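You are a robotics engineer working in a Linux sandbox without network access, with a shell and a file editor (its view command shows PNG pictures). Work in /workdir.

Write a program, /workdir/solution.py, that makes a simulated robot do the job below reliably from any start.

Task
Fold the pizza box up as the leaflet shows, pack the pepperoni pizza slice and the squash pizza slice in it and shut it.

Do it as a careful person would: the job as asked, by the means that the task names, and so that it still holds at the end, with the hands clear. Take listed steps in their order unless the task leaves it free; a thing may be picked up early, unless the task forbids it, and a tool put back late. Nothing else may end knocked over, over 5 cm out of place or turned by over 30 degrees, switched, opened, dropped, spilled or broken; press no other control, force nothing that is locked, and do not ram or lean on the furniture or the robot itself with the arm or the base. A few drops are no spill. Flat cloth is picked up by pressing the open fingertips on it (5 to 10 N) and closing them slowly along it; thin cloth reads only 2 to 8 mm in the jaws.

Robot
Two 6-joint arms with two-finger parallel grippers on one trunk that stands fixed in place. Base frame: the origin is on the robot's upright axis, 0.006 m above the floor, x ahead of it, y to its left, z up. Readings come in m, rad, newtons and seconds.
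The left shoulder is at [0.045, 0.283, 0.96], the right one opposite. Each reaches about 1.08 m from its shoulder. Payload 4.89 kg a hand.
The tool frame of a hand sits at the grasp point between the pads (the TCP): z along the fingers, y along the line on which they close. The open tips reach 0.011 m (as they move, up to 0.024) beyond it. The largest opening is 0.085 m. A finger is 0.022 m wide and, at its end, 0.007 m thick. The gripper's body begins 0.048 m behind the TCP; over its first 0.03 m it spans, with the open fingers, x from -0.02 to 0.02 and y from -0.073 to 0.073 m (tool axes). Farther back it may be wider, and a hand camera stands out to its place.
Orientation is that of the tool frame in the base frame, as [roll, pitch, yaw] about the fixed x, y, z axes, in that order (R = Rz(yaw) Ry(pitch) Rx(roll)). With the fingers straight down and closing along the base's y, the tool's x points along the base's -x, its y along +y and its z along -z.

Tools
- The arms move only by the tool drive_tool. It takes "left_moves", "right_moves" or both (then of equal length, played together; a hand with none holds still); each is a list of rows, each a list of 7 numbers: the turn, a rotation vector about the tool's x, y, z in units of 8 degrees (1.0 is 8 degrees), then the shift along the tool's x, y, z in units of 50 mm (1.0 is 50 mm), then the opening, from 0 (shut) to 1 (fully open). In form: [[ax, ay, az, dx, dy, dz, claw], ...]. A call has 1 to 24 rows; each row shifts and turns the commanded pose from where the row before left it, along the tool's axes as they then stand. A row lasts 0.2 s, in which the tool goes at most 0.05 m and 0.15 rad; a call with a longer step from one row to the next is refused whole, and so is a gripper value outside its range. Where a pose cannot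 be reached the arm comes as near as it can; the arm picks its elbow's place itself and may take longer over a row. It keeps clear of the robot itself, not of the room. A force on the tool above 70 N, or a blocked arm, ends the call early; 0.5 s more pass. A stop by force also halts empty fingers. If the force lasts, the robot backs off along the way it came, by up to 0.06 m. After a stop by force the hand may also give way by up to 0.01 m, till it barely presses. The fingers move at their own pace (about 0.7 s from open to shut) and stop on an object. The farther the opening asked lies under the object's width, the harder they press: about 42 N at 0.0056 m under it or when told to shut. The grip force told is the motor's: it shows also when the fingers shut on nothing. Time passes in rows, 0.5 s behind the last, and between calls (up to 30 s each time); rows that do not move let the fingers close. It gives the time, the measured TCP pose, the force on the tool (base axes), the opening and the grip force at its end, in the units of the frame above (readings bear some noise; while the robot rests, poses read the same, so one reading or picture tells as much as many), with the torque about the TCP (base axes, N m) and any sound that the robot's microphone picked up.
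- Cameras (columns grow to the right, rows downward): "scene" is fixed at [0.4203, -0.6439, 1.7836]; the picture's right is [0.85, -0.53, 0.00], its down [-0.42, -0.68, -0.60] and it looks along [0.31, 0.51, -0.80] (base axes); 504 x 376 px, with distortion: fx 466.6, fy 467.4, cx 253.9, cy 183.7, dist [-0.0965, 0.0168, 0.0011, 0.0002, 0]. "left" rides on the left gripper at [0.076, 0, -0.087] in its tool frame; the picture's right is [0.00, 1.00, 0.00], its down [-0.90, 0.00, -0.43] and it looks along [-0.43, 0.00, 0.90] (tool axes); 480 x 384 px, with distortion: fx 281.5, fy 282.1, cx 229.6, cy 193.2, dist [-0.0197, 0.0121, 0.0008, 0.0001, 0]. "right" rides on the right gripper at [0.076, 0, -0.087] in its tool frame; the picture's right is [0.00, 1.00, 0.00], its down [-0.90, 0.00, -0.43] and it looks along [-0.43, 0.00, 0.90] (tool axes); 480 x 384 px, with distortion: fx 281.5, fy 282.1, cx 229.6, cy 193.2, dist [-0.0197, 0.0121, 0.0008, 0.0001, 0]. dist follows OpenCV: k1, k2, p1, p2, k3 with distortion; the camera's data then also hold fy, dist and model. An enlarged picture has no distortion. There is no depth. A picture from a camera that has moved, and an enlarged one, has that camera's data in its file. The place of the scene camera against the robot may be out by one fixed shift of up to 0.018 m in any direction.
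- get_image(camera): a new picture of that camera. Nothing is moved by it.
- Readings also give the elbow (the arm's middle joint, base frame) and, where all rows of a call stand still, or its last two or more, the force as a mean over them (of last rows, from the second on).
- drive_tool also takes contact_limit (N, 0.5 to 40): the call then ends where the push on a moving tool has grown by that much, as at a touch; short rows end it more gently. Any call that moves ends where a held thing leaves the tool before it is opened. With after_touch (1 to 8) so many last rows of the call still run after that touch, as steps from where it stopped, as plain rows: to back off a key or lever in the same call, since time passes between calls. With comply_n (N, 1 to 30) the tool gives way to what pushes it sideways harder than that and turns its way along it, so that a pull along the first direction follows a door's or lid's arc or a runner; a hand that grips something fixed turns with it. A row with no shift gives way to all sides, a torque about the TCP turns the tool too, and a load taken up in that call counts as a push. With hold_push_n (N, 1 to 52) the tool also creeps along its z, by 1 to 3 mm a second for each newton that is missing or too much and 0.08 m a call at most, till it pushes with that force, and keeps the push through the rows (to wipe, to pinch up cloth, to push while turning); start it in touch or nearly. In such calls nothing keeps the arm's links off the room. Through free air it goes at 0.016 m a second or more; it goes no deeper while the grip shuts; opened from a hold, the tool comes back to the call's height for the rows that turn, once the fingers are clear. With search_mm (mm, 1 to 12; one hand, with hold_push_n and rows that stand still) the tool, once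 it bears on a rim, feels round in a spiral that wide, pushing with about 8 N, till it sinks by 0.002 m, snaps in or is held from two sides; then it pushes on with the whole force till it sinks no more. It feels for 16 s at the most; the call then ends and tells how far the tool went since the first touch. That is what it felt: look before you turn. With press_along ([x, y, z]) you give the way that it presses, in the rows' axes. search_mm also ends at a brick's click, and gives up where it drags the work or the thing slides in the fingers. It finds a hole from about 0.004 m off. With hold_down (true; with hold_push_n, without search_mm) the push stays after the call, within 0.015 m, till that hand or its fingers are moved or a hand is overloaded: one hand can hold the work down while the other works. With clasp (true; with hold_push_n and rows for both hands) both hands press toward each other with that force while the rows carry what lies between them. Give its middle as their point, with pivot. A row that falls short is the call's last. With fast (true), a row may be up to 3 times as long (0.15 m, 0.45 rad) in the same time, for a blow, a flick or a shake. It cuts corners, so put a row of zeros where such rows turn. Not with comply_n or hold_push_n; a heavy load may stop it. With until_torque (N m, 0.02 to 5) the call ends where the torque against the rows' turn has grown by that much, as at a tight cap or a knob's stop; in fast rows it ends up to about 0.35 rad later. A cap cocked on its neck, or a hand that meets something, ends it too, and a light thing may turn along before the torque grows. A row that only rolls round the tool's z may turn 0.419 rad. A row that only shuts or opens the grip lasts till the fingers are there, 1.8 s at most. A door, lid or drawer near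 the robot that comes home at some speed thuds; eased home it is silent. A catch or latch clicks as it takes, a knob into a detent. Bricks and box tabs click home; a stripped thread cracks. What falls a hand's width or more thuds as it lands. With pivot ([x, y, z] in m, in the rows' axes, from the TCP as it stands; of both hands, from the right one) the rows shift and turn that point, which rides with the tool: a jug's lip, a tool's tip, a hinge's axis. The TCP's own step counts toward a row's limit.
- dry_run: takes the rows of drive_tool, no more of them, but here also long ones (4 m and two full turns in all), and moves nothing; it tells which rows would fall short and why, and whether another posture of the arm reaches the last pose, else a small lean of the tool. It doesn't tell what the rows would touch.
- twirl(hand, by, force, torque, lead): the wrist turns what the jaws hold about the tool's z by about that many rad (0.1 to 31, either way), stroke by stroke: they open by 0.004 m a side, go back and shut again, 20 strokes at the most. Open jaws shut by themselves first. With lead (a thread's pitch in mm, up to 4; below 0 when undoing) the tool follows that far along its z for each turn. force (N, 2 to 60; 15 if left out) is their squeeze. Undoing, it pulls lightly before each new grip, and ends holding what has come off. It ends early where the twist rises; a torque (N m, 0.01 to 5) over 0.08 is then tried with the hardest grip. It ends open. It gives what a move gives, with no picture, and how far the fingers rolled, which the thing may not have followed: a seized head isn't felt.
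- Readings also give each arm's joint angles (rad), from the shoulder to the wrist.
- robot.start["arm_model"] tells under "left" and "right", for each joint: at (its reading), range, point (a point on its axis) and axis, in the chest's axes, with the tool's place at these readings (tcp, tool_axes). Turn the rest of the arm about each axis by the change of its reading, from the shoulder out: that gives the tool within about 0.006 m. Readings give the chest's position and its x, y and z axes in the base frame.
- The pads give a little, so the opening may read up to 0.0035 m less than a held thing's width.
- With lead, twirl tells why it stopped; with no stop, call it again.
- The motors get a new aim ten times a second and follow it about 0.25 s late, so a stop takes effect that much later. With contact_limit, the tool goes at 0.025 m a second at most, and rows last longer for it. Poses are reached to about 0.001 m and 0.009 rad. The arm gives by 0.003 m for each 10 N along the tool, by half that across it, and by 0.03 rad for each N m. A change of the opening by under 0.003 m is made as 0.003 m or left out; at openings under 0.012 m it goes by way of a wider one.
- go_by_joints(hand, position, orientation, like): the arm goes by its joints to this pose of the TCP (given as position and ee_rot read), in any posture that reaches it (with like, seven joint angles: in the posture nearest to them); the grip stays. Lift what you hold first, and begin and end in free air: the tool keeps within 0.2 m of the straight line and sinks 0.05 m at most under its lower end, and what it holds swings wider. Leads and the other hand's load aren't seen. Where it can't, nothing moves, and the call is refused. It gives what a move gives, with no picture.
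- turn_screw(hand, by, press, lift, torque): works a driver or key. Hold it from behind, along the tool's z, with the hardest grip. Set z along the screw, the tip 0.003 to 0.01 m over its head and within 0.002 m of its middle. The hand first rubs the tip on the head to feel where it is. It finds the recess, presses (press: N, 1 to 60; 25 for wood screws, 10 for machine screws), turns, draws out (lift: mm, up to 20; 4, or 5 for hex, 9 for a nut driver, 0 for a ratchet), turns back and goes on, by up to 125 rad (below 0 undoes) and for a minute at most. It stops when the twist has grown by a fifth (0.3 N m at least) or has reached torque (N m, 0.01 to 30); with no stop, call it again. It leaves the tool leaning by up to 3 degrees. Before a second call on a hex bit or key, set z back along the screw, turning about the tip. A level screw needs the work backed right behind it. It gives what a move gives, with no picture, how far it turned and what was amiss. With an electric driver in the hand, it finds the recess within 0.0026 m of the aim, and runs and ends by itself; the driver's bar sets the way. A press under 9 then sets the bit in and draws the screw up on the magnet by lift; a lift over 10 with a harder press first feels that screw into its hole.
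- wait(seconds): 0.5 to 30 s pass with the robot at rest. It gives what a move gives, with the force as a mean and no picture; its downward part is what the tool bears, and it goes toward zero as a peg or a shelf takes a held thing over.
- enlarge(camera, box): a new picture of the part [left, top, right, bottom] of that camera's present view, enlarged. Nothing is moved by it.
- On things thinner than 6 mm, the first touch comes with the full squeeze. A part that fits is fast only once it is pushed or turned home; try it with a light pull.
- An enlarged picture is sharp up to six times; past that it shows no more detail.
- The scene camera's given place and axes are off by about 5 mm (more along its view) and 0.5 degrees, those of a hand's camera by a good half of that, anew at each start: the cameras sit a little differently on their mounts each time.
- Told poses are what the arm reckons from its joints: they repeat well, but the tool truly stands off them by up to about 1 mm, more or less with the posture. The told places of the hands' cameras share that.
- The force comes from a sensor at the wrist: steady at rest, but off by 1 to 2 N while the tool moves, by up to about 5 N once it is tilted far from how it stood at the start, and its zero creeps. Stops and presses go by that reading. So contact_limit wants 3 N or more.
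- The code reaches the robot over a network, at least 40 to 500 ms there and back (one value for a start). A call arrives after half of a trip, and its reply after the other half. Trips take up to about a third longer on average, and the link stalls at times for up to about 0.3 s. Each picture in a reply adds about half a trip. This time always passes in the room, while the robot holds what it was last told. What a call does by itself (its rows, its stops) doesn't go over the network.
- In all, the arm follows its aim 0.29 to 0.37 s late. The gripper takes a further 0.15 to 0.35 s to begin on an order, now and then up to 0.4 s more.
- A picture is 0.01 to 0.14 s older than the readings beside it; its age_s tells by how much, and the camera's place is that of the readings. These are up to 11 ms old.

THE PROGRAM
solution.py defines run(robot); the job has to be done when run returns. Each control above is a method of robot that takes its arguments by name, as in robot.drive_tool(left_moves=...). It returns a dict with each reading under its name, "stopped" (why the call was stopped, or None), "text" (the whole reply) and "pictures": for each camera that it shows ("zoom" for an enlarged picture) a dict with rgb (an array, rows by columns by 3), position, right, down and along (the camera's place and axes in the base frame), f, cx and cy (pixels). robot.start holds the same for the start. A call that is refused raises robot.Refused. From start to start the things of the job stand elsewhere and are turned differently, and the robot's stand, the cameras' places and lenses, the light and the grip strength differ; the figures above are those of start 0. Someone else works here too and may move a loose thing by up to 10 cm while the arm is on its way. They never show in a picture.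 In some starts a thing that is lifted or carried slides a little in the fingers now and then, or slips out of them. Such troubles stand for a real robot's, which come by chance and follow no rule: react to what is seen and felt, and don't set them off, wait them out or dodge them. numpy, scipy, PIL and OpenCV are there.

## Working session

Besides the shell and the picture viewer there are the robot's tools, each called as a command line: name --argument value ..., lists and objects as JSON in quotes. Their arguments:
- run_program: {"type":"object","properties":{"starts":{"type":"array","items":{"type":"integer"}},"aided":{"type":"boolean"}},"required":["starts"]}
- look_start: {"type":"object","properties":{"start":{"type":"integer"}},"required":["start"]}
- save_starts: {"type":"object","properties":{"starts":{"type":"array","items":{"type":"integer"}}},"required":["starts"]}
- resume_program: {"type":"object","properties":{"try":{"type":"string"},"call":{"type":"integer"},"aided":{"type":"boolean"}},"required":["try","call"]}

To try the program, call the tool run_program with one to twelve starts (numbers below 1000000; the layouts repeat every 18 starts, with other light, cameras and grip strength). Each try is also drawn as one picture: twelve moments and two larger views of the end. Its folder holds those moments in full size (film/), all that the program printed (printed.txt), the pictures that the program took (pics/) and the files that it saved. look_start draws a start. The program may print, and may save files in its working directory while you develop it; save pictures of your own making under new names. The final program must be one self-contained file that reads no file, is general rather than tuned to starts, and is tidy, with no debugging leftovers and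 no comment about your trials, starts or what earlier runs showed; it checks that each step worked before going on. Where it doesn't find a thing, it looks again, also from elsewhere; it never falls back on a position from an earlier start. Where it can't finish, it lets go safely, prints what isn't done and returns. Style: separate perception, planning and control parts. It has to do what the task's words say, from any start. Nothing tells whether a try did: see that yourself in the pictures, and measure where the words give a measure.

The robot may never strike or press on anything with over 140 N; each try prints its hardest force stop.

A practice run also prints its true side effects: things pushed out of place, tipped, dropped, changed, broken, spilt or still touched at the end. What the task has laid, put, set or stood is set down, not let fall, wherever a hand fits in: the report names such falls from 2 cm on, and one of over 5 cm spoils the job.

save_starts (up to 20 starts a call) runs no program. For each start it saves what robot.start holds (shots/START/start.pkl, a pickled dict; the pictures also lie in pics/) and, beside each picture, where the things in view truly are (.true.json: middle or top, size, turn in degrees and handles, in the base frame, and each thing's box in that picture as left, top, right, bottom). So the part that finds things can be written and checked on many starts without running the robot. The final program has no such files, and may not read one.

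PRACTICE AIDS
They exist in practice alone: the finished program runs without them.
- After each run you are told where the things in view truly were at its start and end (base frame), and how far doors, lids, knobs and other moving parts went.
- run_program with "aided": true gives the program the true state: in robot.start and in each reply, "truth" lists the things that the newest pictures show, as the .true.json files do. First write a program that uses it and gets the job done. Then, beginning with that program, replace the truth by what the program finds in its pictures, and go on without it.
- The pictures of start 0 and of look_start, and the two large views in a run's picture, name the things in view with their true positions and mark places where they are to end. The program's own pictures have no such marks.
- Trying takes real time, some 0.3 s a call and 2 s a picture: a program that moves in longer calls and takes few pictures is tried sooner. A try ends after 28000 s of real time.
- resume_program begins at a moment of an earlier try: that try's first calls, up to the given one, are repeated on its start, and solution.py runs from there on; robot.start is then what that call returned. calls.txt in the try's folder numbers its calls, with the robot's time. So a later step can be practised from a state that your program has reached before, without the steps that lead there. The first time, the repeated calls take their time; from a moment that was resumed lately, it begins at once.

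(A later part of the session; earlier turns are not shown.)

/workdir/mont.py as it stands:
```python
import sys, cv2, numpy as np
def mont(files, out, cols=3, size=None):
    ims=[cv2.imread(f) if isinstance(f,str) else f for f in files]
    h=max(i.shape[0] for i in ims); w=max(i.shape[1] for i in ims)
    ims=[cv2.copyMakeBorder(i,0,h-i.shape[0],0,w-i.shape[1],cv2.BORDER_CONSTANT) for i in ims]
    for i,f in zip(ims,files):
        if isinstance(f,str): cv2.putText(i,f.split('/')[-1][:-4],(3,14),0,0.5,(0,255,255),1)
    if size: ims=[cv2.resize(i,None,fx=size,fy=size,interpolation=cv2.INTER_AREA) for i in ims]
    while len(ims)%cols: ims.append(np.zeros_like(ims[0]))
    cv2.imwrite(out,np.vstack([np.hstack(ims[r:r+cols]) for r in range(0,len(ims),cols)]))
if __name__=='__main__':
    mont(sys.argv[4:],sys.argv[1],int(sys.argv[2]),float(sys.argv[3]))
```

```bash
cd /workdir && ls && cat build.sh last.sh && for f in src/*.py; do echo "#### $f"; cat $f; done
```

```text
__pycache__
build.sh
dev
l2.sh
last.sh
mont.py
pics
runs
shots
solution.py
src
start0
v
#!/bin/bash
# ./build.sh [dev/hook.py dev/eN.py]
cd /workdir; cat src/*.py "$@" > solution.py; python3 -m py_compile solution.py
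#!/bin/bash
# prints log of the newest run, montage of its pictures in v/a.png
cd /workdir; d=$(ls -d runs/* | sort -V | tail -1); echo $d $(date +%d_%H:%M); cat $d/log.txt | cut -c1-200 | tail -${1:-80}; tail -5 $d/printed.txt | cut -c1-300
f=$(ls $d/pics/*.png | grep -v /000_ | tail -${2:-6}); [ -n "$f" ] && python3 mont.py v/a.png ${3:-3} ${4:-1} $f
#### src/1_geometry.py
"""Folds a pizza box, packs two slices in it and shuts it.

Flat card cannot be picked off a table, so the blank is first slid out over the table's near
edge, where a finger gets under its flaps. Card springs back, so each crease is folded well
past a right angle and held there. Lengths are in mm, angles in degrees, forces in N.
"""
from collections import namedtuple

import cv2
import numpy as np
from scipy import ndimage
from scipy.optimize import least_squares
from scipy.spatial.transform import Rotation

# ======================================================================== geometry

X, Y, Z = np.eye(3)
Pose = namedtuple("Pose", "p R gap")  # TCP, tool axes, opening of the jaws

# The blank, in its own frame: origin in the middle of the base, y toward the lid,
# x away from the robot.
CARD = 3.0
SIDE_X, SIDE_H = 86.5, 48.5
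EAR_Y = 88.2
WALL_Y, WALL_H, WALL_TOP, INNER_H = 91.5, 48.0, 7.0, 45.4
LID_Y, LID_L, FLAP_H = WALL_Y + WALL_H, 173.3, 39.0
WING_X, WING_H = 82.1, 39.0

MAX_GAP = 85.0
TIP = 24.0  # shut fingertips beyond the TCP
PAD_HALF = 11.0  # half a finger's width
TIP_RADIUS = 12.5  # the shut fingers, seen along the tool's x, are a rod with a round end


def vec(*v):
    return np.array(v, float)


def unit(v):
    return np.asarray(v, float) / np.linalg.norm(v)


def sin(a):
    return np.sin(np.radians(a))


def cos(a):
    return np.cos(np.radians(a))


def heading(v):
    return float(np.degrees(np.arctan2(v[1], v[0])))


def wrap(a, period=360.0):
    return (a + period / 2) % period - period / 2


def rot(axis, angle):
    return Rotation.from_rotvec(unit(axis) * np.radians(angle)).as_matrix()


def tool(fingers, camera):
    """Tool axes with the fingers along one direction and the camera toward another."""
    z = unit(fingers)
    x = unit(camera - z * (camera @ z))
    return np.column_stack([x, np.cross(z, x), z])


def tip_reach(gap):
    """How far the fingertips stand beyond the TCP at this opening."""
    return TIP - 0.8 * (57 - np.sqrt(57 ** 2 - (gap / 2 - 2.7) ** 2))


def tip_on(point, R, gap=0.0):
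    """The pose that puts the lowest part of the fingertips on a point."""
    down = np.sign(np.round(R.T @ -Z, 3))
    return Pose(point - R @ vec(PAD_HALF * down[0], (6.5 + gap / 2) * down[1], tip_reach(gap)), R, gap)


def shifted(pose, by):
    return pose._replace(p=pose.p + by)


class Place:
    """A level frame in the room. With side = -1 it is mirrored: its y runs to the right."""

    def __init__(self, origin, yaw, side=1):
        self.origin, self.yaw, self.side = np.array(origin, float), yaw, side
        self.mirror = np.diag([1.0, side, 1.0])
        self.axes = rot(Z, yaw) @ self.mirror

    def point(self, p):
        return self.origin + np.asarray(p, float) @ self.axes.T

    def local(self, p):
        return (p - self.origin) @ self.axes

    def pose(self, pose):
        return Pose(self.point(pose.p), self.axes @ pose.R @ self.mirror, pose.gap)

    def moved(self, dx=0.0, dy=0.0, dyaw=0.0, dz=0.0):
        return Place(self.origin + vec(dx, dy, dz), self.yaw + dyaw, self.side)

#### src/3_planning.py

# ======================================================================== planning
# Poses and paths in the frame of the box. The "front" hand is the one on the front wall's
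# side, the "back" hand the one on the lid's side; `end` is -1 for the one, +1 for the other.

EDGE_X = -42.0  # where the table's edge runs under the box while it is folded


def upright(end, lean=0.0, reach=0.0):
    """Fingers down, camera to the hand's own end; the wrist leans that way and toward the robot."""
    return rot(Y, -reach) @ rot(X, -end * lean) @ tool(-Z, end * Y)


def pusher(side, end, clear=0.0):
    """A fingertip on the table, in the nook beside the inner wall or beside the lid's flap."""
    nook = vec(84.5, -156, 0) if end < 0 else vec(75.5, 322, 0)
    spot = nook * (side, 1, 1) + vec(side * clear, end * clear, -CARD)
    return tip_on(spot, rot(Y, -30 if side > 0 else 5) @ tool(-Z, -X))


def on_long_flap(hinge, length, angle, R):
    """Shut fingers bearing on the outside of a side or wing that stands at this angle."""
    out = np.sign(hinge[0]) * X
    along, normal = out * cos(angle) + Z * sin(angle), out * sin(angle) - Z * cos(angle)
    shaft = unit(-R[:, 2] * (1, 0, 1))
    edge = hinge + length * along + CARD / 2 * normal
    if shaft @ normal > 0:
        centre = edge - 10 * along + TIP_RADIUS * normal
    else:
        centre = edge - 10 * shaft + TIP_RADIUS * (out * shaft[2] - Z * (shaft @ out))
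    return Pose(centre + PAD_HALF * abs(R[:, 0] @ shaft) * shaft - TIP_RADIUS * R[:, 2], R, 0.0)


def long_flap_path(hinge, length, angles, end):
    """A near flap is met from below, with the fingers slanted; they come upright on the way."""
    slant = (45, 10) if hinge[0] < 0 else (0, 0)
    return [on_long_flap(hinge, length, a, upright(end, 20, np.interp(a, (45, 100), slant))) for a in angles]


def tilt_path(hinge, length, angles, end):
    """Fingers under the near edge swing the whole blank up about a far crease."""
    near = hinge * (-1, 1, 1)
    return [shifted(on_long_flap(near, length, a, upright(end, 0, 50)), hinge - near) for a in angles]


def end_flap_path(hinge_y, half_width, radius, angles):
    """Slanted fingers swing the front wall or the lid's flap by its overhanging corner."""
    end, path = np.sign(hinge_y), []
    R = upright(end, 0, 45)
    for a in angles:
        contact = vec(-half_width, hinge_y + end * (radius * cos(a) + CARD / 2 * sin(a)),
                      radius * sin(a) - CARD / 2 * cos(a))
        tip = contact + (vec(14, end * 8, -31) if a < 90 else vec(14, end * PAD_HALF, 4.6))
        path.append(Pose(tip - TIP * R[:, 2], R, 0.0))
    return path


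def ear_path(side, end, angles):
    R, path = upright(end), []
    for a in angles:
        along, normal = vec(-side * sin(a), end * cos(a), 0), vec(side * cos(a), end * sin(a), 0)
        girth = max(abs(normal) @ vec(6.5, PAD_HALF, 0), abs(normal) @ vec(TIP_RADIUS, 7, 0))
        tip = vec(side * (SIDE_X + 4), end * EAR_Y, 22) + 36 * along + (girth + CARD / 2) * normal
        path.append(Pose(tip + TIP * Z, R, 0.0))
    return path


def wall_point(wall, top, inner, along):
    """A point on the inner wall, given the angles of the front wall's three creases."""
    def way(a):
        return vec(0, -cos(a), sin(a))
    return -WALL_Y * Y + WALL_H * way(wall) + WALL_TOP * way(wall + top) + along * way(wall + top + inner)


def wall_grip(wall, top, inner, gap, depth):
    """Jaws astride the inner wall from its free edge, with the tips `depth` short of its crease."""
    return Pose(wall_point(wall, top, inner, depth + TIP), rot(X, -(wall + top + inner)) @ tool(Y, -X), gap)

#### src/4_control.py

# ======================================================================== control


class Trouble(Exception):
    """A step did not work."""


class Dropped(Trouble):
    """What a hand carried has left it."""


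class Arms:
    """Moves the hands along paths of poses in the base frame and keeps their readings."""

    def __init__(self, robot):
        self.robot, self.reading = robot, robot.start
        self.aim = {hand: self.measured(hand) for hand in ("left", "right")}

    def measured(self, hand):
        r = self.reading
        return Pose(1000 * np.array(r[hand + "_position"]),
                    Rotation.from_euler("xyz", r[hand + "_ee_rot"]).as_matrix(),
                    min(1000 * r[hand + "_opening"], MAX_GAP))

    def force(self, hand):
        return np.array(self.reading[hand + "_contact_force"])

    def resync(self, hands):
        for hand in hands:
            self.aim[hand] = self.measured(hand)._replace(gap=self.aim[hand].gap)

    def wait(self, seconds):
        self.reading = self.robot.wait(seconds=seconds)

    def subdivide(self, paths, step):
        """Cuts paths with equally many poses into steps that are short enough for one row."""
        steps, last = [], self.aim
        for poses in zip(*paths.values()):
            goal = dict(zip(paths, poses))
            turn = {h: Rotation.from_matrix(last[h].R.T @ goal[h].R).as_rotvec() for h in paths}
            count = int(max(max(np.linalg.norm(goal[h].p - last[h].p) / step,
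                                np.linalg.norm(turn[h]) / 0.14) for h in paths)) + 1
            for t in np.arange(1, count + 1) / count:
                steps.append({h: Pose(last[h].p + t * (goal[h].p - last[h].p),
                                      last[h].R @ Rotation.from_rotvec(t * turn[h]).as_matrix(),
                                      goal[h].gap) for h in paths})
            last = goal
        return steps

    @staticmethod
    def row(a, b):
        turn = Rotation.from_matrix(a.R.T @ b.R).as_rotvec(degrees=True) / 8
        return [float(v) for v in (*turn, *(a.R.T @ (b.p - a.p) / 50), np.clip(b.gap / MAX_GAP, 0, 1))]

    def drive(self, paths, step=45.0, carrying=False, **options):
        """Follows the paths. Returns True where a touch that was asked for ended the move."""
        steps = self.subdivide(paths, step)
        while steps:
            batch, steps = steps[:24], steps[24:]
            rows = {hand + "_moves": [self.row(a[hand], b[hand]) for a, b in zip([self.aim] + batch, batch)]
                    for hand in paths}
            self.reading = self.robot.drive_tool(**rows, **options)
            self.aim = {**self.aim, **batch[-1]}
            stopped = self.reading["stopped"]
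            if stopped:
                self.resync(self.aim)
                if "left the tool" in stopped:
                    if carrying:
                        raise Dropped(stopped)
                    miss = [sum(np.linalg.norm(s[h].p - self.aim[h].p) for h in paths) for s in batch]
                    steps = batch[int(np.argmin(miss)):] + steps
                elif "as was asked" in stopped:
                    return True
                else:
                    raise Trouble(stopped)
            elif "out of reach" in self.reading["text"]:
                self.resync([h for h in paths if h + " hand out of reach" in self.reading["text"]])
                if any(np.linalg.norm(self.aim[h].p - batch[-1][h].p) > 3 for h in paths):
                    raise Trouble("a pose is out of reach")
            elif "hold_push_n" in options:
                self.resync(paths)
        return False

    def press(self, hands, force, way=-Z):
        """Hands that nearly touch bear down, and keep doing so till they are moved."""
        along = self.aim[hands[0]].R.T @ unit(way)
        self.drive({hand: [self.aim[hand]] * 5 for hand in hands},
                   hold_push_n=force, hold_down=True, press_along=[float(v) for v in along])

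#### src/5_job.py

# ======================================================================== the job

FRONT, BACK = -1, 1
SET_TIME = 4.0  # seconds for which a fold is held, so that the crease takes


class Job:
    def __init__(self, robot):
        self.arms = Arms(robot)
        self.box = None

    # ---- moves in the frame of the box

    def hand(self, end):
        return "left" if end * self.box.side > 0 else "right"

    def at(self, end):
        aim = self.arms.aim[self.hand(end)]
        return Pose(self.box.local(aim.p), self.box.axes.T @ aim.R @ self.box.mirror, aim.gap)

    def go(self, end, *poses, **options):
        return self.arms.drive({self.hand(end): [self.box.pose(p) for p in poses]}, **options)

    def hop(self, end, goal, height=110.0):
        """The way to a pose over the top of the box."""
        return [shifted(p, max(0.0, height - p.p[2]) * Z) for p in (self.at(end), goal)] + [goal]

    def hold(self, end, x, y, R, force=18.0):
        spot = tip_on(vec(x, y, CARD / 2), R)
        self.go(end, *self.hop(end, shifted(spot, 12 * Z)), shifted(spot, 6 * Z), shifted(spot, 2 * Z))
        self.arms.press([self.hand(end)], force, vec(-0.2, 0, -1))

    def withdraw(self, end):
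        self.go(end, *self.hop(end, Pose(vec(-40, 60 + end * 260, 150), upright(end, 10), 0.0))[:2])

    # ---- steps

    def slide(self, goal, side=1):
        """Fingertips gliding on the table push the blank by its two far (or near) corners."""
        def both(poses, **options):
            self.arms.drive({self.hand(end): poses(end) for end in (FRONT, BACK)}, **options)

        start = self.box
        both(lambda end: [start.pose(p) for p in self.hop(end, shifted(pusher(side, end, 12), 14 * Z))])
        shift, turn = goal.origin - start.origin, goal.yaw - start.yaw
        way = [start.moved(t * shift[0], t * shift[1], t * turn) for t in np.linspace(0, 1, 5)]
        both(lambda end: [start.pose(shifted(pusher(side, end, 12), z * Z)) for z in (6, 2, 0, 0)]
             + [place.pose(pusher(side, end)) for place in way], step=10)
        self.box = goal
        both(lambda end: [goal.pose(shifted(pusher(side, end, 6), z * Z)) for z in (1, 50)])

    def start_far_flap(self, presser, hinge, lift_y, reach):
        """Pins a far flap to the table and tilts the blank, so that the flap stands up a little afterward."""
        R = rot(X, -presser * 15) @ rot(Z, presser * 25) @ tool(-Z, X)
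        self.hold(presser, hinge[0] + 24, hinge[1], R, 20.0)
        pivot, length = vec(hinge[0], lift_y, 0), hinge[0] + reach
        up = tilt_path(pivot, length, np.linspace(-3, 58, 9), -presser)
        self.go(-presser, *self.hop(-presser, shifted(up[0], -30 * X)))
        self.go(-presser, *up, step=20)
        self.arms.wait(SET_TIME)
        self.go(-presser, *up[::-1], shifted(up[0], -30 * X), step=30)

    def fold_long_flap(self, hinge, length, start, stop):
        path = long_flap_path(hinge, length, np.linspace(start, stop, 12), BACK)
        self.go(BACK, *self.hop(BACK, shifted(path[0], np.sign(hinge[0]) * 20 * X)))
        self.go(BACK, *path, step=14)
        self.arms.wait(SET_TIME)
        self.go(BACK, *long_flap_path(hinge, length, np.linspace(stop - 15, 65, 5), BACK), step=20)

    def fold_ear(self, side, end, stop):
        path = ear_path(side, end, np.linspace(-25, stop, 11))
        self.go(end, *self.hop(end, path[0], 90))
        self.go(end, *path, step=16)
        self.arms.wait(SET_TIME)
        self.go(end, *ear_path(side, end, np.linspace(stop - 20, 75, 4)))

    def stand_sides(self):
        for side in (1, -1):
            out, home = (Pose(vec(side * x, -60, 30 + TIP), upright(FRONT, 15), 0.0) for x in (135, SIDE_X + 14))
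            self.go(FRONT, *self.hop(FRONT, out, 95))
            self.go(FRONT, home, home, out, step=12)

    def fold_sides_and_ears(self):
        self.start_far_flap(FRONT, vec(SIDE_X, 0, 0), 30, SIDE_X + SIDE_H)
        self.locate()
        self.hold(FRONT, 0, -15, upright(FRONT, 35))
        self.locate()
        self.fold_long_flap(vec(-SIDE_X, 30, 0), SIDE_H, -8, 148)
        self.fold_long_flap(vec(SIDE_X, 30, 0), SIDE_H, 30, 148)
        for side in (1, -1):
            self.fold_ear(side, BACK, 160)
        self.withdraw(FRONT)
        self.locate()
        self.hold(BACK, 0, -10, upright(BACK, 30))
        for side in (1, -1):
            self.fold_ear(side, FRONT, 140)
        self.stand_sides()

    def crease_front_wall(self):
        path = end_flap_path(-WALL_Y, 84, 62, np.linspace(-8, 80, 8))
        self.go(FRONT, *self.hop(FRONT, shifted(path[0], -45 * X)))
        self.go(FRONT, *path, step=16)
        self.arms.wait(SET_TIME)
        self.go(FRONT, *path[:2:-1], shifted(path[3], -45 * X))
        self.locate()
        self.go(FRONT, *self.hop(FRONT, wall_grip(45, 2, 0, 34, 60), 140), wall_grip(45, 2, 0, 34, -5))
        self.go(FRONT, wall_grip(45, 2, 0, 0, -5))
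        self.go(FRONT, *[wall_grip(a, b, 0, 0, -5) for a, b in ((40, 15), (33, 35), (25, 55), (18, 75), (12, 92))])
        self.arms.wait(SET_TIME)
        self.go(FRONT, *[wall_grip(a, b, 0, 0, -5) for a, b in ((22, 76), (32, 60), (42, 48))])
        self.go(FRONT, wall_grip(42, 48, 0, 20, -5))
        self.go(FRONT, wall_grip(42, 48, 0, 20, 60))
```

```bash
cd /workdir && for f in dev/hook.py dev/e8.py dev/e9.py dev/fake.py dev/cam.py dev/lay.py mont.py; do echo "#### $f"; cat $f; done; cat /tmp/f.py
```

```text
#### dev/hook.py

# ---------------- development hooks
import sys
np.set_printoptions(precision=1, suppress=True, linewidth=200)
_LOG=open('log.txt','w')
def log(*a): print(*a,file=_LOG,flush=True)
TRUTH={}; VERBOSE=[True]
AB={'left side':'LS','right side':'RS','left front ear':'LF','right front ear':'RF','left back ear':'LB','right back ear':'RB','front wall':'FW','wall top':'WT','inner wall':'IW','back wall':'BW','lid':'LD','left lid wing':'LW','right lid wing':'RW','lid flap':'FL'}
EDGES={0:(0.807,0.09,0.59,-0.092),1:(0.854,-0.034,0.712,0),2:(0.754,-0.165,0.5775,0.048),3:(0.782,-0.147,0.6585,0.1),4:(0.779,-0.059,0.6335,0.064),5:(0.759,-0.118,0.6335,0.072),6:(0.752,0.1,0.5655,-0.108),7:(0.744,-0.084,0.6,-0.008),8:(0.808,-0.02,0.6075,-0.064),9:(0.777,-0.021,0.631,-0.068),10:(0.81,0.094,0.6,-0.1),11:(0.82,-0.015,0.641,0.02),12:(0.864,-0.084,0.6505,0.112),13:(0.807,0.05,0.5875,-0.112),14:(0.754,-0.02,0.602,-0.004),15:(0.741,0.014,0.616,-0.108),16:(0.799,0.129,0.655,-0.112),17:(0.77,0.101,0.5515,0.02)}
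class Spy:
    """logs every call: only the hinge angles / box pose that changed"""
    def __init__(s,robot):
        s._r=robot; s.start=robot.start; s.Refused=robot.Refused; s.n=0; s.seen={}; s.note(robot.start,'start',{})
    def note(s,r,name,kw):
        for t in r.get('truth') or []: TRUTH[t['name'].replace('pizza box ','')]=dict(t,t=s.n)
        out=[]
        for k,v in AB.items():
            if k in TRUTH and abs(TRUTH[k]['now']-s.seen.get(k,0))>1.5: s.seen[k]=TRUTH[k]['now']; out.append(f"{v}{s.seen[k]:.0f}")
        for k in ('pizza box','pepperoni pizza slice','squash pizza slice'):
            if k in TRUTH:
                b=TRUTH[k]; q=np.array([*(1000*np.array(b['centre'])),b['yaw'],b.get('tilt',0)])
                if np.abs(q-s.seen.get(k,0)).max()>1.2: s.seen[k]=q; out.append(k[:3]+str(np.int32(np.round(q)).tolist()).replace(' ',''))
        for h in ('left','right'):
            if h+'_moves' in kw:
                f=np.array(r[h+'_contact_force'])
                if np.linalg.norm(f)>4: out.append(h[0].upper()+str(np.int32(np.round(f)).tolist()).replace(' ',''))
                if r[h+'_grasp_force']>1.5 and r[h+'_opening']>.001: out.append(f"grip {1000*r[h+'_opening']:.1f}/{r[h+'_grasp_force']}")
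        if name in ('drive_tool','wait'):
            out+=['>>'+l[:90] for l in r['text'].split('\n') if not l.startswith(('clock','left_','right_','chest','left joints','right joints'))]
        f=sys._getframe(2)
        while f.f_back and f.f_code.co_name in ('drive','go','press','wait','call','<lambda>','both','shot'): f=f.f_back
        if out and VERBOSE[0]: log(s.n,f.f_code.co_name[:14],' '.join(out))
    def __getattr__(s,name):
        def call(**kw):
            r=getattr(s._r,name)(**kw); s.n+=1; s.note(r,name,kw); return r
        return call
def true_box():
    T=TRUTH; b=T['pizza box']; c=1000*np.array(b['centre'])
    M={'left side':(-86.5,0),'right side':(86.5,0),'front wall':(0,-91.5),'back wall':(0,91.5)}
    if abs(T.get('back wall',{'now':0})['now'])<2: M.update({'lid':(0,139.4),'lid flap':(0,312.7),'left lid wing':(-82.1,226.4),'right lid wing':(82.1,226.4)})
    ks=[k for k in M if k in T and T[k]['t']==b['t']]
    a=np.array([0]+[complex(*M[k]) for k in ks]); w=np.array([complex(*c[:2])]+[1000*complex(*T[k]['pivot'][:2]) for k in ks])
    q=((w-w.mean())*np.conj(a-a.mean())).sum()+3000*np.exp(1j*np.radians(b['yaw'])); q/=abs(q); o=w.mean()-q*a.mean(); yaw=np.degrees(np.angle(q))
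    return Place((o.real,o.imag,1000*np.mean(b['foot_top_z']+[b['centre'][2]])),wrap(yaw,180),1 if abs(yaw)<90 else -1)
def true_goal(box,y0):
    e=min(EDGES.values(),key=lambda e:np.hypot(e[0]*1000-box.origin[0],e[1]*1000-box.origin[1]))
    edge=Place((1000*e[2],0,box.origin[2]),-np.degrees(np.arctan(e[3])),box.side)
    return Place(edge.point((-EDGE_X,y0,0)),edge.yaw,box.side)
def aided(robot):
    j=Job(Spy(robot))
    for h,a in j.arms.aim.items():
        if a.gap<2: j.arms.aim[h]=a._replace(gap=0.0)
    def locate(*a,**k): j.box=true_box()
    j.locate=locate; locate(); j.pic=lambda c: j.arms.robot.get_image(camera=c if isinstance(c,str) else j.hand(c))
    return j
#### dev/e8.py
def run(robot):
    j=aided(robot)
    g=true_goal(j.box,0); g=true_goal(j.box,-130 if j.box.side<0 else max(min(j.box.origin[1],30),-130+(g.origin[0]-592)*.8)); log('goal',g.origin,g.yaw)
    j.slide(g); j.locate(); log(j.box.origin,j.box.yaw)
    j.fold_sides_and_ears(); j.pic('scene')
    j.crease_front_wall(); j.pic(FRONT)
#### dev/e9.py
def run(robot):
    j=aided(robot); H=vec(-SIDE_X,30,0)
    j.go(BACK,*long_flap_path(H,SIDE_H,(80,100,120,135,148),BACK),step=14)
    for a in (154,160,166,172,178,184):
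        j.go(BACK,*long_flap_path(H,SIDE_H,(a,a,a),BACK))
        if np.linalg.norm(j.arms.force('left'))>30 or TRUTH['left side']['now']>156: break
    j.arms.wait(4); j.pic(FRONT)
    j.go(BACK,*long_flap_path(H,SIDE_H,(150,130,110,90,70),BACK),step=14); j.pic(FRONT)
#### dev/fake.py
"""kinematic stand-in: joint margins and arm-arm clearance per step"""
import sys,glob,numpy as np
from scipy.spatial.transform import Rotation as Rot
def arm(h,p,R):
    m=np.array([1,1,1.]) if h=='right' else np.array([1,-1,1.]); B=np.array([60,-420,960.]); Z=np.array([0,0,1.])
    z=R[:,2]*m; x=R[:,0]*m; y=R[:,1]*m; p=p*m; C=p-242*z-B
    q1=np.arctan2(C[1],C[0])-np.arcsin(min(1,134/np.hypot(C[0],C[1])))
    er=np.array([np.cos(q1),np.sin(q1),0]); el=np.array([-er[1],er[0],0])
    a5=np.cross(z,el); a5/=np.linalg.norm(a5); W=C-100*a5; d=np.hypot(W@er,W[2]); dd=min(d,816.8)
    q5=np.arccos(z@el); q6=np.arctan2(np.cross(-a5,x)@z,-a5@x)
    q3=np.pi-np.arccos((425**2+392**2-dd*dd)/(2*425*392)); q2=np.arctan2(W@er,W[2])-np.arccos((425**2+dd*dd-392**2)/(2*425*dd))
    q4=q2+q3+np.arctan2(a5[2],a5@er); E=425*(er*np.sin(q2)+Z*np.cos(q2))
    caps=[(B+E+7*el,B+W-127*el,45),(B+W-170*el,B+W,45),(B+W-60*a5,B+C,45),(B+C-60*z,p-120*z,42),(p-75*z-42*y,p-75*z+42*y,21),(p+12*z,p-40*z,13),(p-40*z,p-120*z,25),(p-105*z+40*x,p-100*z+80*x,22)]
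    return dict(reach=816.8-d,q2=1.955-q2,q3=2.862-q3,q4=4.765-q4,q5=min(q5,np.pi-q5),q6=q6),[(a*m,b*m,r) for a,b,r in caps]
T=np.linspace(0,1,9)[:,None]
def balls(c): return np.vstack([a+(b-a)*T for a,b,r in c]),np.repeat([r for *_,r in c],len(T))
class Fake:
    class Refused(Exception): pass
    def __init__(s):
        R=np.diag([-1.,1,-1]); s.P={'left':[np.array([550,250,1050.]),R,.085],'right':[np.array([500,-400,1050.]),R,.085]}; s.t=0; s.n=0; s.M={}; s.q6={'left':0,'right':0}; s.start=s.read()
    def read(s):
        r=dict(text='',stopped=None,clock=s.t,pictures={})
        for h,(p,R,o) in s.P.items(): r.update({h+'_position':p/1000,h+'_ee_rot':Rot.from_matrix(R).as_euler('xyz'),h+'_opening':o,h+'_contact_force':[0,0,0],h+'_grasp_force':0})
        return r
    def wait(s,seconds): s.t+=seconds; return s.read()
    def get_image(s,**k): return s.read()
    def drive_tool(s,**k):
        f=sys._getframe(1)
        while f.f_code.co_name in ('drive','go','press','both','<lambda>'): f=f.f_back
        tag=f.f_code.co_name; tag=f.f_back.f_code.co_name+'/'+tag if tag in('hold','withdraw') else tag
        mv={h:k[h+'_moves'] for h in s.P if h+'_moves' in k}; s.n+=1; s.t+=.9
        for i in range(len(next(iter(mv.values())))):
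            s.t+=.2; cs={}
            for h,(p,R,o) in s.P.items():
                if h in mv:
                    r=np.array(mv[h][i]); assert np.linalg.norm(r[3:6])<=1 and np.radians(8)*np.linalg.norm(r[:3])<=.15
                    s.P[h]=[p+R@r[3:6]*50,R@Rot.from_rotvec(r[:3]*8,degrees=True).as_matrix(),r[6]*.085]
                q,cs[h]=arm(h,*s.P[h][:2]); s.q6[h]+=(q['q6']-s.q6[h]+np.pi)%(2*np.pi)-np.pi; q['q6']=3.054-abs(s.q6[h])
                if h in mv:
                    for n,v in q.items(): s.M[tag,n]=min(s.M.get((tag,n),1e9),v)
            (a,ra),(b,rb)=balls(cs['left']),balls(cs['right'])
            s.M[tag,'gap']=min(s.M.get((tag,'gap'),1e9),(np.linalg.norm(a[:,None]-b,axis=2)-ra[:,None]-rb).min())
        r=s.read()
        if 'contact_limit' in k: r['stopped']='as was asked'
        return r
    def report(s):
        L=dict(reach=15,q2=.08,q3=.08,q4=.08,q5=.3,q6=.08,gap=15)
        return f'{s.t:.0f}s '+' '.join(f'{t}:{n}={v:.2g}' for (t,n),v in s.M.items() if v<L[n])
def source():
    g={}; exec(''.join(open(f).read() for f in sorted(glob.glob('/workdir/src/*.py'))),g); return g
#### dev/cam.py
import numpy as np, json, cv2
def load(p):
    c=json.load(open(p[:-4]+'.json')); c={k:(np.array(v) if isinstance(v,list) else v) for k,v in c.items()}; c['rgb']=cv2.imread(p)[:,:,::-1].copy(); return c
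def proj(c,P):
    d=np.asarray(P)-c['position']; z=d@c['along']; x=d@c['right']/z; y=d@c['down']/z
    if 'dist' in c:
        k1,k2,p1,p2,k3=c['dist']; r=x*x+y*y; g=1+k1*r+k2*r*r
        x,y=x*g+2*p1*x*y+p2*(r+2*x*x),y*g+p1*(r+2*y*y)+2*p2*x*y
    return np.stack([c['cx']+c['f']*x,c['cy']+c.get('fy',c['f'])*y],-1)
def rect(c,o,ex,ey,w,h):
    j,i=np.meshgrid(np.arange(w),np.arange(h)); P=o+j[...,None]*ex+i[...,None]*ey
    uv=proj(c,P).astype(np.float32); return cv2.remap(c['rgb'],uv[...,0],uv[...,1],cv2.INTER_CUBIC)
#### dev/lay.py
import json,glob,numpy as np
EDGE={0:(.59,-.092),1:(.712,0),2:(.5775,.048),3:(.6585,.1),4:(.6335,.064),5:(.6335,.072),6:(.5655,-.108),7:(.6,-.008),8:(.6075,-.064),9:(.631,-.068),10:(.6,-.1),11:(.641,.02),12:(.6505,.112),13:(.5875,-.112),14:(.602,-.004),15:(.616,-.108),16:(.655,-.112),17:(.5515,.02)}
def truth(i):
    T={}
    for f in glob.glob(f'/workdir/shots/{i}/pics/*.true.json'):
        d=json.load(open(f))
        for t in (d if isinstance(d,list) else d['things']): T[t['name']]=t
    return T
#### mont.py
import sys, cv2, numpy as np
def mont(files, out, cols=3, size=None):
    ims=[cv2.imread(f) if isinstance(f,str) else f for f in files]
    h=max(i.shape[0] for i in ims); w=max(i.shape[1] for i in ims)
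    ims=[cv2.copyMakeBorder(i,0,h-i.shape[0],0,w-i.shape[1],cv2.BORDER_CONSTANT) for i in ims]
    for i,f in zip(ims,files):
        if isinstance(f,str): cv2.putText(i,f.split('/')[-1][:-4],(3,14),0,0.5,(0,255,255),1)
    if size: ims=[cv2.resize(i,None,fx=size,fy=size,interpolation=cv2.INTER_AREA) for i in ims]
    while len(ims)%cols: ims.append(np.zeros_like(ims[0]))
    cv2.imwrite(out,np.vstack([np.hstack(ims[r:r+cols]) for r in range(0,len(ims),cols)]))
if __name__=='__main__':
    mont(sys.argv[4:],sys.argv[1],int(sys.argv[2]),float(sys.argv[3]))
import sys; sys.path.insert(0,'dev')
from fake import *
globals().update(source())
for e,y,yaw in ((550,-130,0),(565,20,6),(565,100,6),(578,-165,-3),(578,-60,-3),(712,-30,0),(712,20,0),(655,129,6),(655,-20,6),(658,-147,-6),(658,-30,-6)):
    f=Fake(); j=Job(f); j.locate=lambda *a:0; g=Place((e+42,y,740),yaw); j.box=g.moved(90,0,20)
    j.slide(g); j.fold_sides_and_ears(); j.crease_front_wall(); print(e,y,yaw,f.report())
```

```bash
cd /workdir && cat dev/ops.py; ls runs; ls runs/022_start1 runs/022_start1/film runs/022_start1/pics; ls v; cat l2.sh
```

```text
def corner(R,d,op=0):
    l=R.T@d; s=np.where(np.abs(l)<1e-3,0,np.sign(l))
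    return R@np.array([11*s[0],(7+op/2)*s[1],1000*tip_len(op/1000)])
def V(*a): return np.array(a,float)
class Job:
    def __init__(s,robot):
        s.b=Bot(robot); s.r=robot; s.fit()
    def fit(s):
        T=s.b.truth; c,B=s.b.boxframe(); t=T['pizza box']['t']
        M={'left side':(-86.5,0),'right side':(86.5,0),'front wall':(0,-91.5),'back wall':(0,91.5)}
        if abs(T.get('back wall',{'now':0})['now'])<2: M.update({'lid':(0,139.4),'lid flap':(0,312.7),'left lid wing':(-82.1,226.4),'right lid wing':(82.1,226.4)})
        ks=[k for k in M if k in T and T[k]['t']==t]
        a=np.array([0]+[complex(*M[k])/1000 for k in ks]); w=np.array([complex(*c[:2])]+[complex(*T[k]['pivot'][:2]) for k in ks])
        q=((w-w.mean())*np.conj(a-a.mean())).sum()+0.003*complex(B[0,0],B[1,0]); q/=abs(q); o=w.mean()-q*a.mean()
        s.c=V(o.real,o.imag,np.mean(T['pizza box']['foot_top_z']+[c[2]])); s.B=rot(Z,np.degrees(np.angle(q)))
    def W(s,w): return (s.c+s.B@w[0]/1000,s.B@w[1],w[2]/1000)
    def at(s,h): p,R=s.b.cmd[h]; return ((p-s.c)@s.B*1000,s.B.T@R,s.b.op[h]*1000)
    def go(s,h,*ws,**kw): return s.b.move(**{h:[s.W(w) for w in ws]},**kw)
    def up(s,h,d=(0,0,70)): p,R,o=s.at(h); s.go(h,(p+d,R,o))
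    def over(s,h,w,z=110):
        p,R,o=s.at(h); s.go(h,(V(*p[:2],max(z,p[2])),R,o),(V(*w[0][:2],max(z,w[0][2])),w[1],w[2]),w)
    def press(s,h,x,y,R,f=16,op=0,z=110):
        P=lambda z:(V(x,y,z)-corner(R,-Z,op),R,op)
        s.over(h,P(12),z); s.b.sync(h); s.go(h,P(3))
        s.go(h,*[P(3)]*5,hold_push_n=f,hold_down=True,press_along=list((s.B@R).T@unit([-0.2,0,-1]))); s.b.sync(h)
def tipat(H,out,L,a,R,ov=13,zmin=None):
    u=out*np.cos(rad(a))+Z*np.sin(rad(a)); n=out*np.sin(rad(a))-Z*np.cos(rad(a)); w=-R[:,2]
    w2=unit(out*(w@out)+Z*w[2]); lead=-out*w2[2]+Z*(w2@out)
    P=H+1.5*n+((L-ov)*u if w2@n>0 else L*u-ov*w2)
    p=P-corner(R,lead)
    if zmin is not None: p[2]=max(p[2],zmin-corner(R,-Z)[2])
    return (p,R,0)
def lean(h,a): return rot(Y,a)@frame(-Z,Y if h=='left' else -Y)
def holdR(h,a=40): return frame(rot(X,a if h=='right' else -a)@-Z,-Y if h=='right' else Y)
def sweep(j,h,H,out,L,R,angs,tag,**kw):
    j.go(h,*[tipat(H,out,L,a,R,**kw) for a in angs],step=0.012); j.b.rep(tag)
def ear(j,h,sx,sy,amax):
    R=frame(-Z,sy*Y)
    def E(a,r=38):
        u=V(-sx*np.sin(rad(a)),sy*np.cos(rad(a)),0); n=V(sx*np.cos(rad(a)),sy*np.sin(rad(a)),0)
        return (V(sx*93,sy*88.2,22)+r*u+1.5*n-corner(R,-n),R,0)
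    j.over(h,E(-40),z=90); j.go(h,*[E(a) for a in np.linspace(0,amax,9)],step=0.015); j.b.rep('ear')
    j.up(h,(0,0,50)); j.b.rep('free')
def stir(h,y,sy,rho,a,x):
    R=lean(h,-60); return (V(x,y+sy*rho*np.cos(rad(a)),rho*np.sin(rad(a))-5.3)-24*R[:,2],R,0)
def chain(A,B,C,r):
    d=lambda a: V(0,-np.cos(rad(a)),np.sin(rad(a)))
    return V(0,-91.5,0)+48.1*d(A)+7*d(A+B)+r*d(A+B+C)
def G(A,be,op,r=24): return (chain(A,be/2,be/2,r+24),rot(X,-(A+be))@frame(Y,-X),op)
def D(A,B,C,op,r): return (chain(A,B,C,r+24),rot(X,-(A+B+C))@frame(Y,-X),op)
def JB(y,z,op,a):
    R=rot(X,a)@frame(-Z,-X); return (V(0,y,z)-R@V(0,-op/2,1000*tip_len(op/1000)),R,op)     # inner corner of outer finger
def hold(j,t): j.b.note(j.r.wait(seconds=t))
def hook(j,A0=44):
    b=j.b
    j.over('right',D(A0,1,1,30,70),z=140); j.fit(); j.go('right',D(A0,1,1,30,20)); j.go('right',D(A0,1,1,0,20)); b.rep('grip')
    j.go('right',*[D(*a,0,20) for a in ((40,8,10),(33,12,35),(25,12,60),(18,12,82))]); hold(j,3); b.rep('C')
    j.go('right',*[D(*a,0,20) for a in ((30,7,65),(42,2,48))]); j.go('right',D(42,2,48,22,20)); b.rep('open')
    j.go('right',D(42,2,48,22,-5)); j.go('right',D(38,22,32,0,-5),D(38,22,32,0,-5)); b.rep('deep')
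    for aa in (((30,45,28),),((22,65,28),),((16,86,28),)):
        j.go('right',*[D(*a,0,-5) for a in aa]); b.rep(f'B {aa[-1]}')
    hold(j,3); b.rep('held'); b.pic('right')
    j.go('right',*[D(*a,0,-5) for a in ((28,70,26),(42,55,25))]); b.rep('back')
    j.go('right',D(42,55,25,30,-5)); b.rep('open'); j.go('right',D(42,50,35,30,65)); b.rep('out'); b.pic('right')
def rollover(j):
    b=j.b
    j.over('right',JB(-140,35,62,45),z=140)
    for w in ((-120,35,62,45),(-105,35,62,45),(-96,35,62,45),(-95.5,31,52,32),(-95,24,47,27),(-94,19,43,23),(-93.5,14,35,20),(-93,13,22,12),(-93,13,14,4),(-93,13,10,0),(-90,13,4,0)):
        j.go('right',JB(*w),JB(*w),step=0.008); b.rep(f'{w} {b.last["right_opening"]} {b.last["right_grasp_force"]}')
        if w[2] in (52,35): b.pic('right')
    j.go('right',JB(-103,13,30,0)); b.rep('open'); j.up('right'); b.rep('up')
def ball(q,R=frame(-Z,-X)): return (q-12.5*R[:,2],R,0)
def onplate(A,B,C,r=35,gap=0):
    a=rad(A+B+C); return chain(A,B,C,r)+V(0,-np.sin(a),-np.cos(a))*(14+gap)
def droop(d,r): return V(0,-86.7,46.5)+r*V(0,np.cos(rad(d)),-np.sin(rad(d)))+15.5*V(0,np.sin(rad(d)),np.cos(rad(d)))
def pushover(j,drag=10,A0=44,B0=40):
    b=j.b; h='right'
    j.over(h,ball(onplate(A0,B0,0,35,12)),z=130)
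    j.go(h,*[ball(onplate(*a)) for a in ((A0,B0,0),(60,B0+4,2),(73,B0+10,4),(78,B0+22,7))],step=0.01); b.rep('78')
    j.go(h,*[ball(onplate(*a)) for a in ((80,78,10),(82,88,12,35,-5))],step=0.006); b.rep('flat')
    if drag: j.go(h,ball(onplate(82,88,12,35,-5)-drag*Y),step=0.004); b.rep('drag')
    for d,r in ((20,26),(30,27),(40,28),(50,29),(60,31),(70,33),(80,34),(90,35),(96,35),(102,35)):
        j.go(h,*[ball(droop(d,r))]*2,step=0.004); b.rep(f'droop {d}')
        if d in (50,90): b.pic(h)
    hold(j,3); b.rep('held')
    j.go(h,*[ball(droop(d,35)) for d in (80,60,30,0,-40)],step=0.01); j.up(h,(0,0,30)); b.rep('free'); b.pic(h)
002_start15
003_start9
004_start6
005_start6
006_start6
007_start6
008_start6
009_start6
010_start6
011_start6
012_start8
013_start8
014_start8
015_start8
016_start8
017_start8
018_start8
019_start8
020_start8
021_start1
022_start1
023_start1
runs/022_start1:
calls.txt
film
film.png
log.txt
pics
printed.txt
solution.py

runs/022_start1/film:
00_0s.png
01_18s.png
02_33s.png
03_48s.png
04_62s.png
05_74s.png
06_89s.png
07_104s.png
08_120s.png
09_131s.png
10_150s.png
11_161s.png

runs/022_start1/pics:
000_left.json
000_left.png
000_right.json
000_right.png
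000_scene.json
000_scene.png
062_scene.json
062_scene.png
077_right.json
077_right.png
a.png
b.png
m0.png
m1.png
#!/bin/bash
cd /workdir; ./last.sh ${1:-50} ${2:-6} ${3:-3} ${4:-0.7} | sed 's/RW1 //;s/| FL.*FR/FR/'
```

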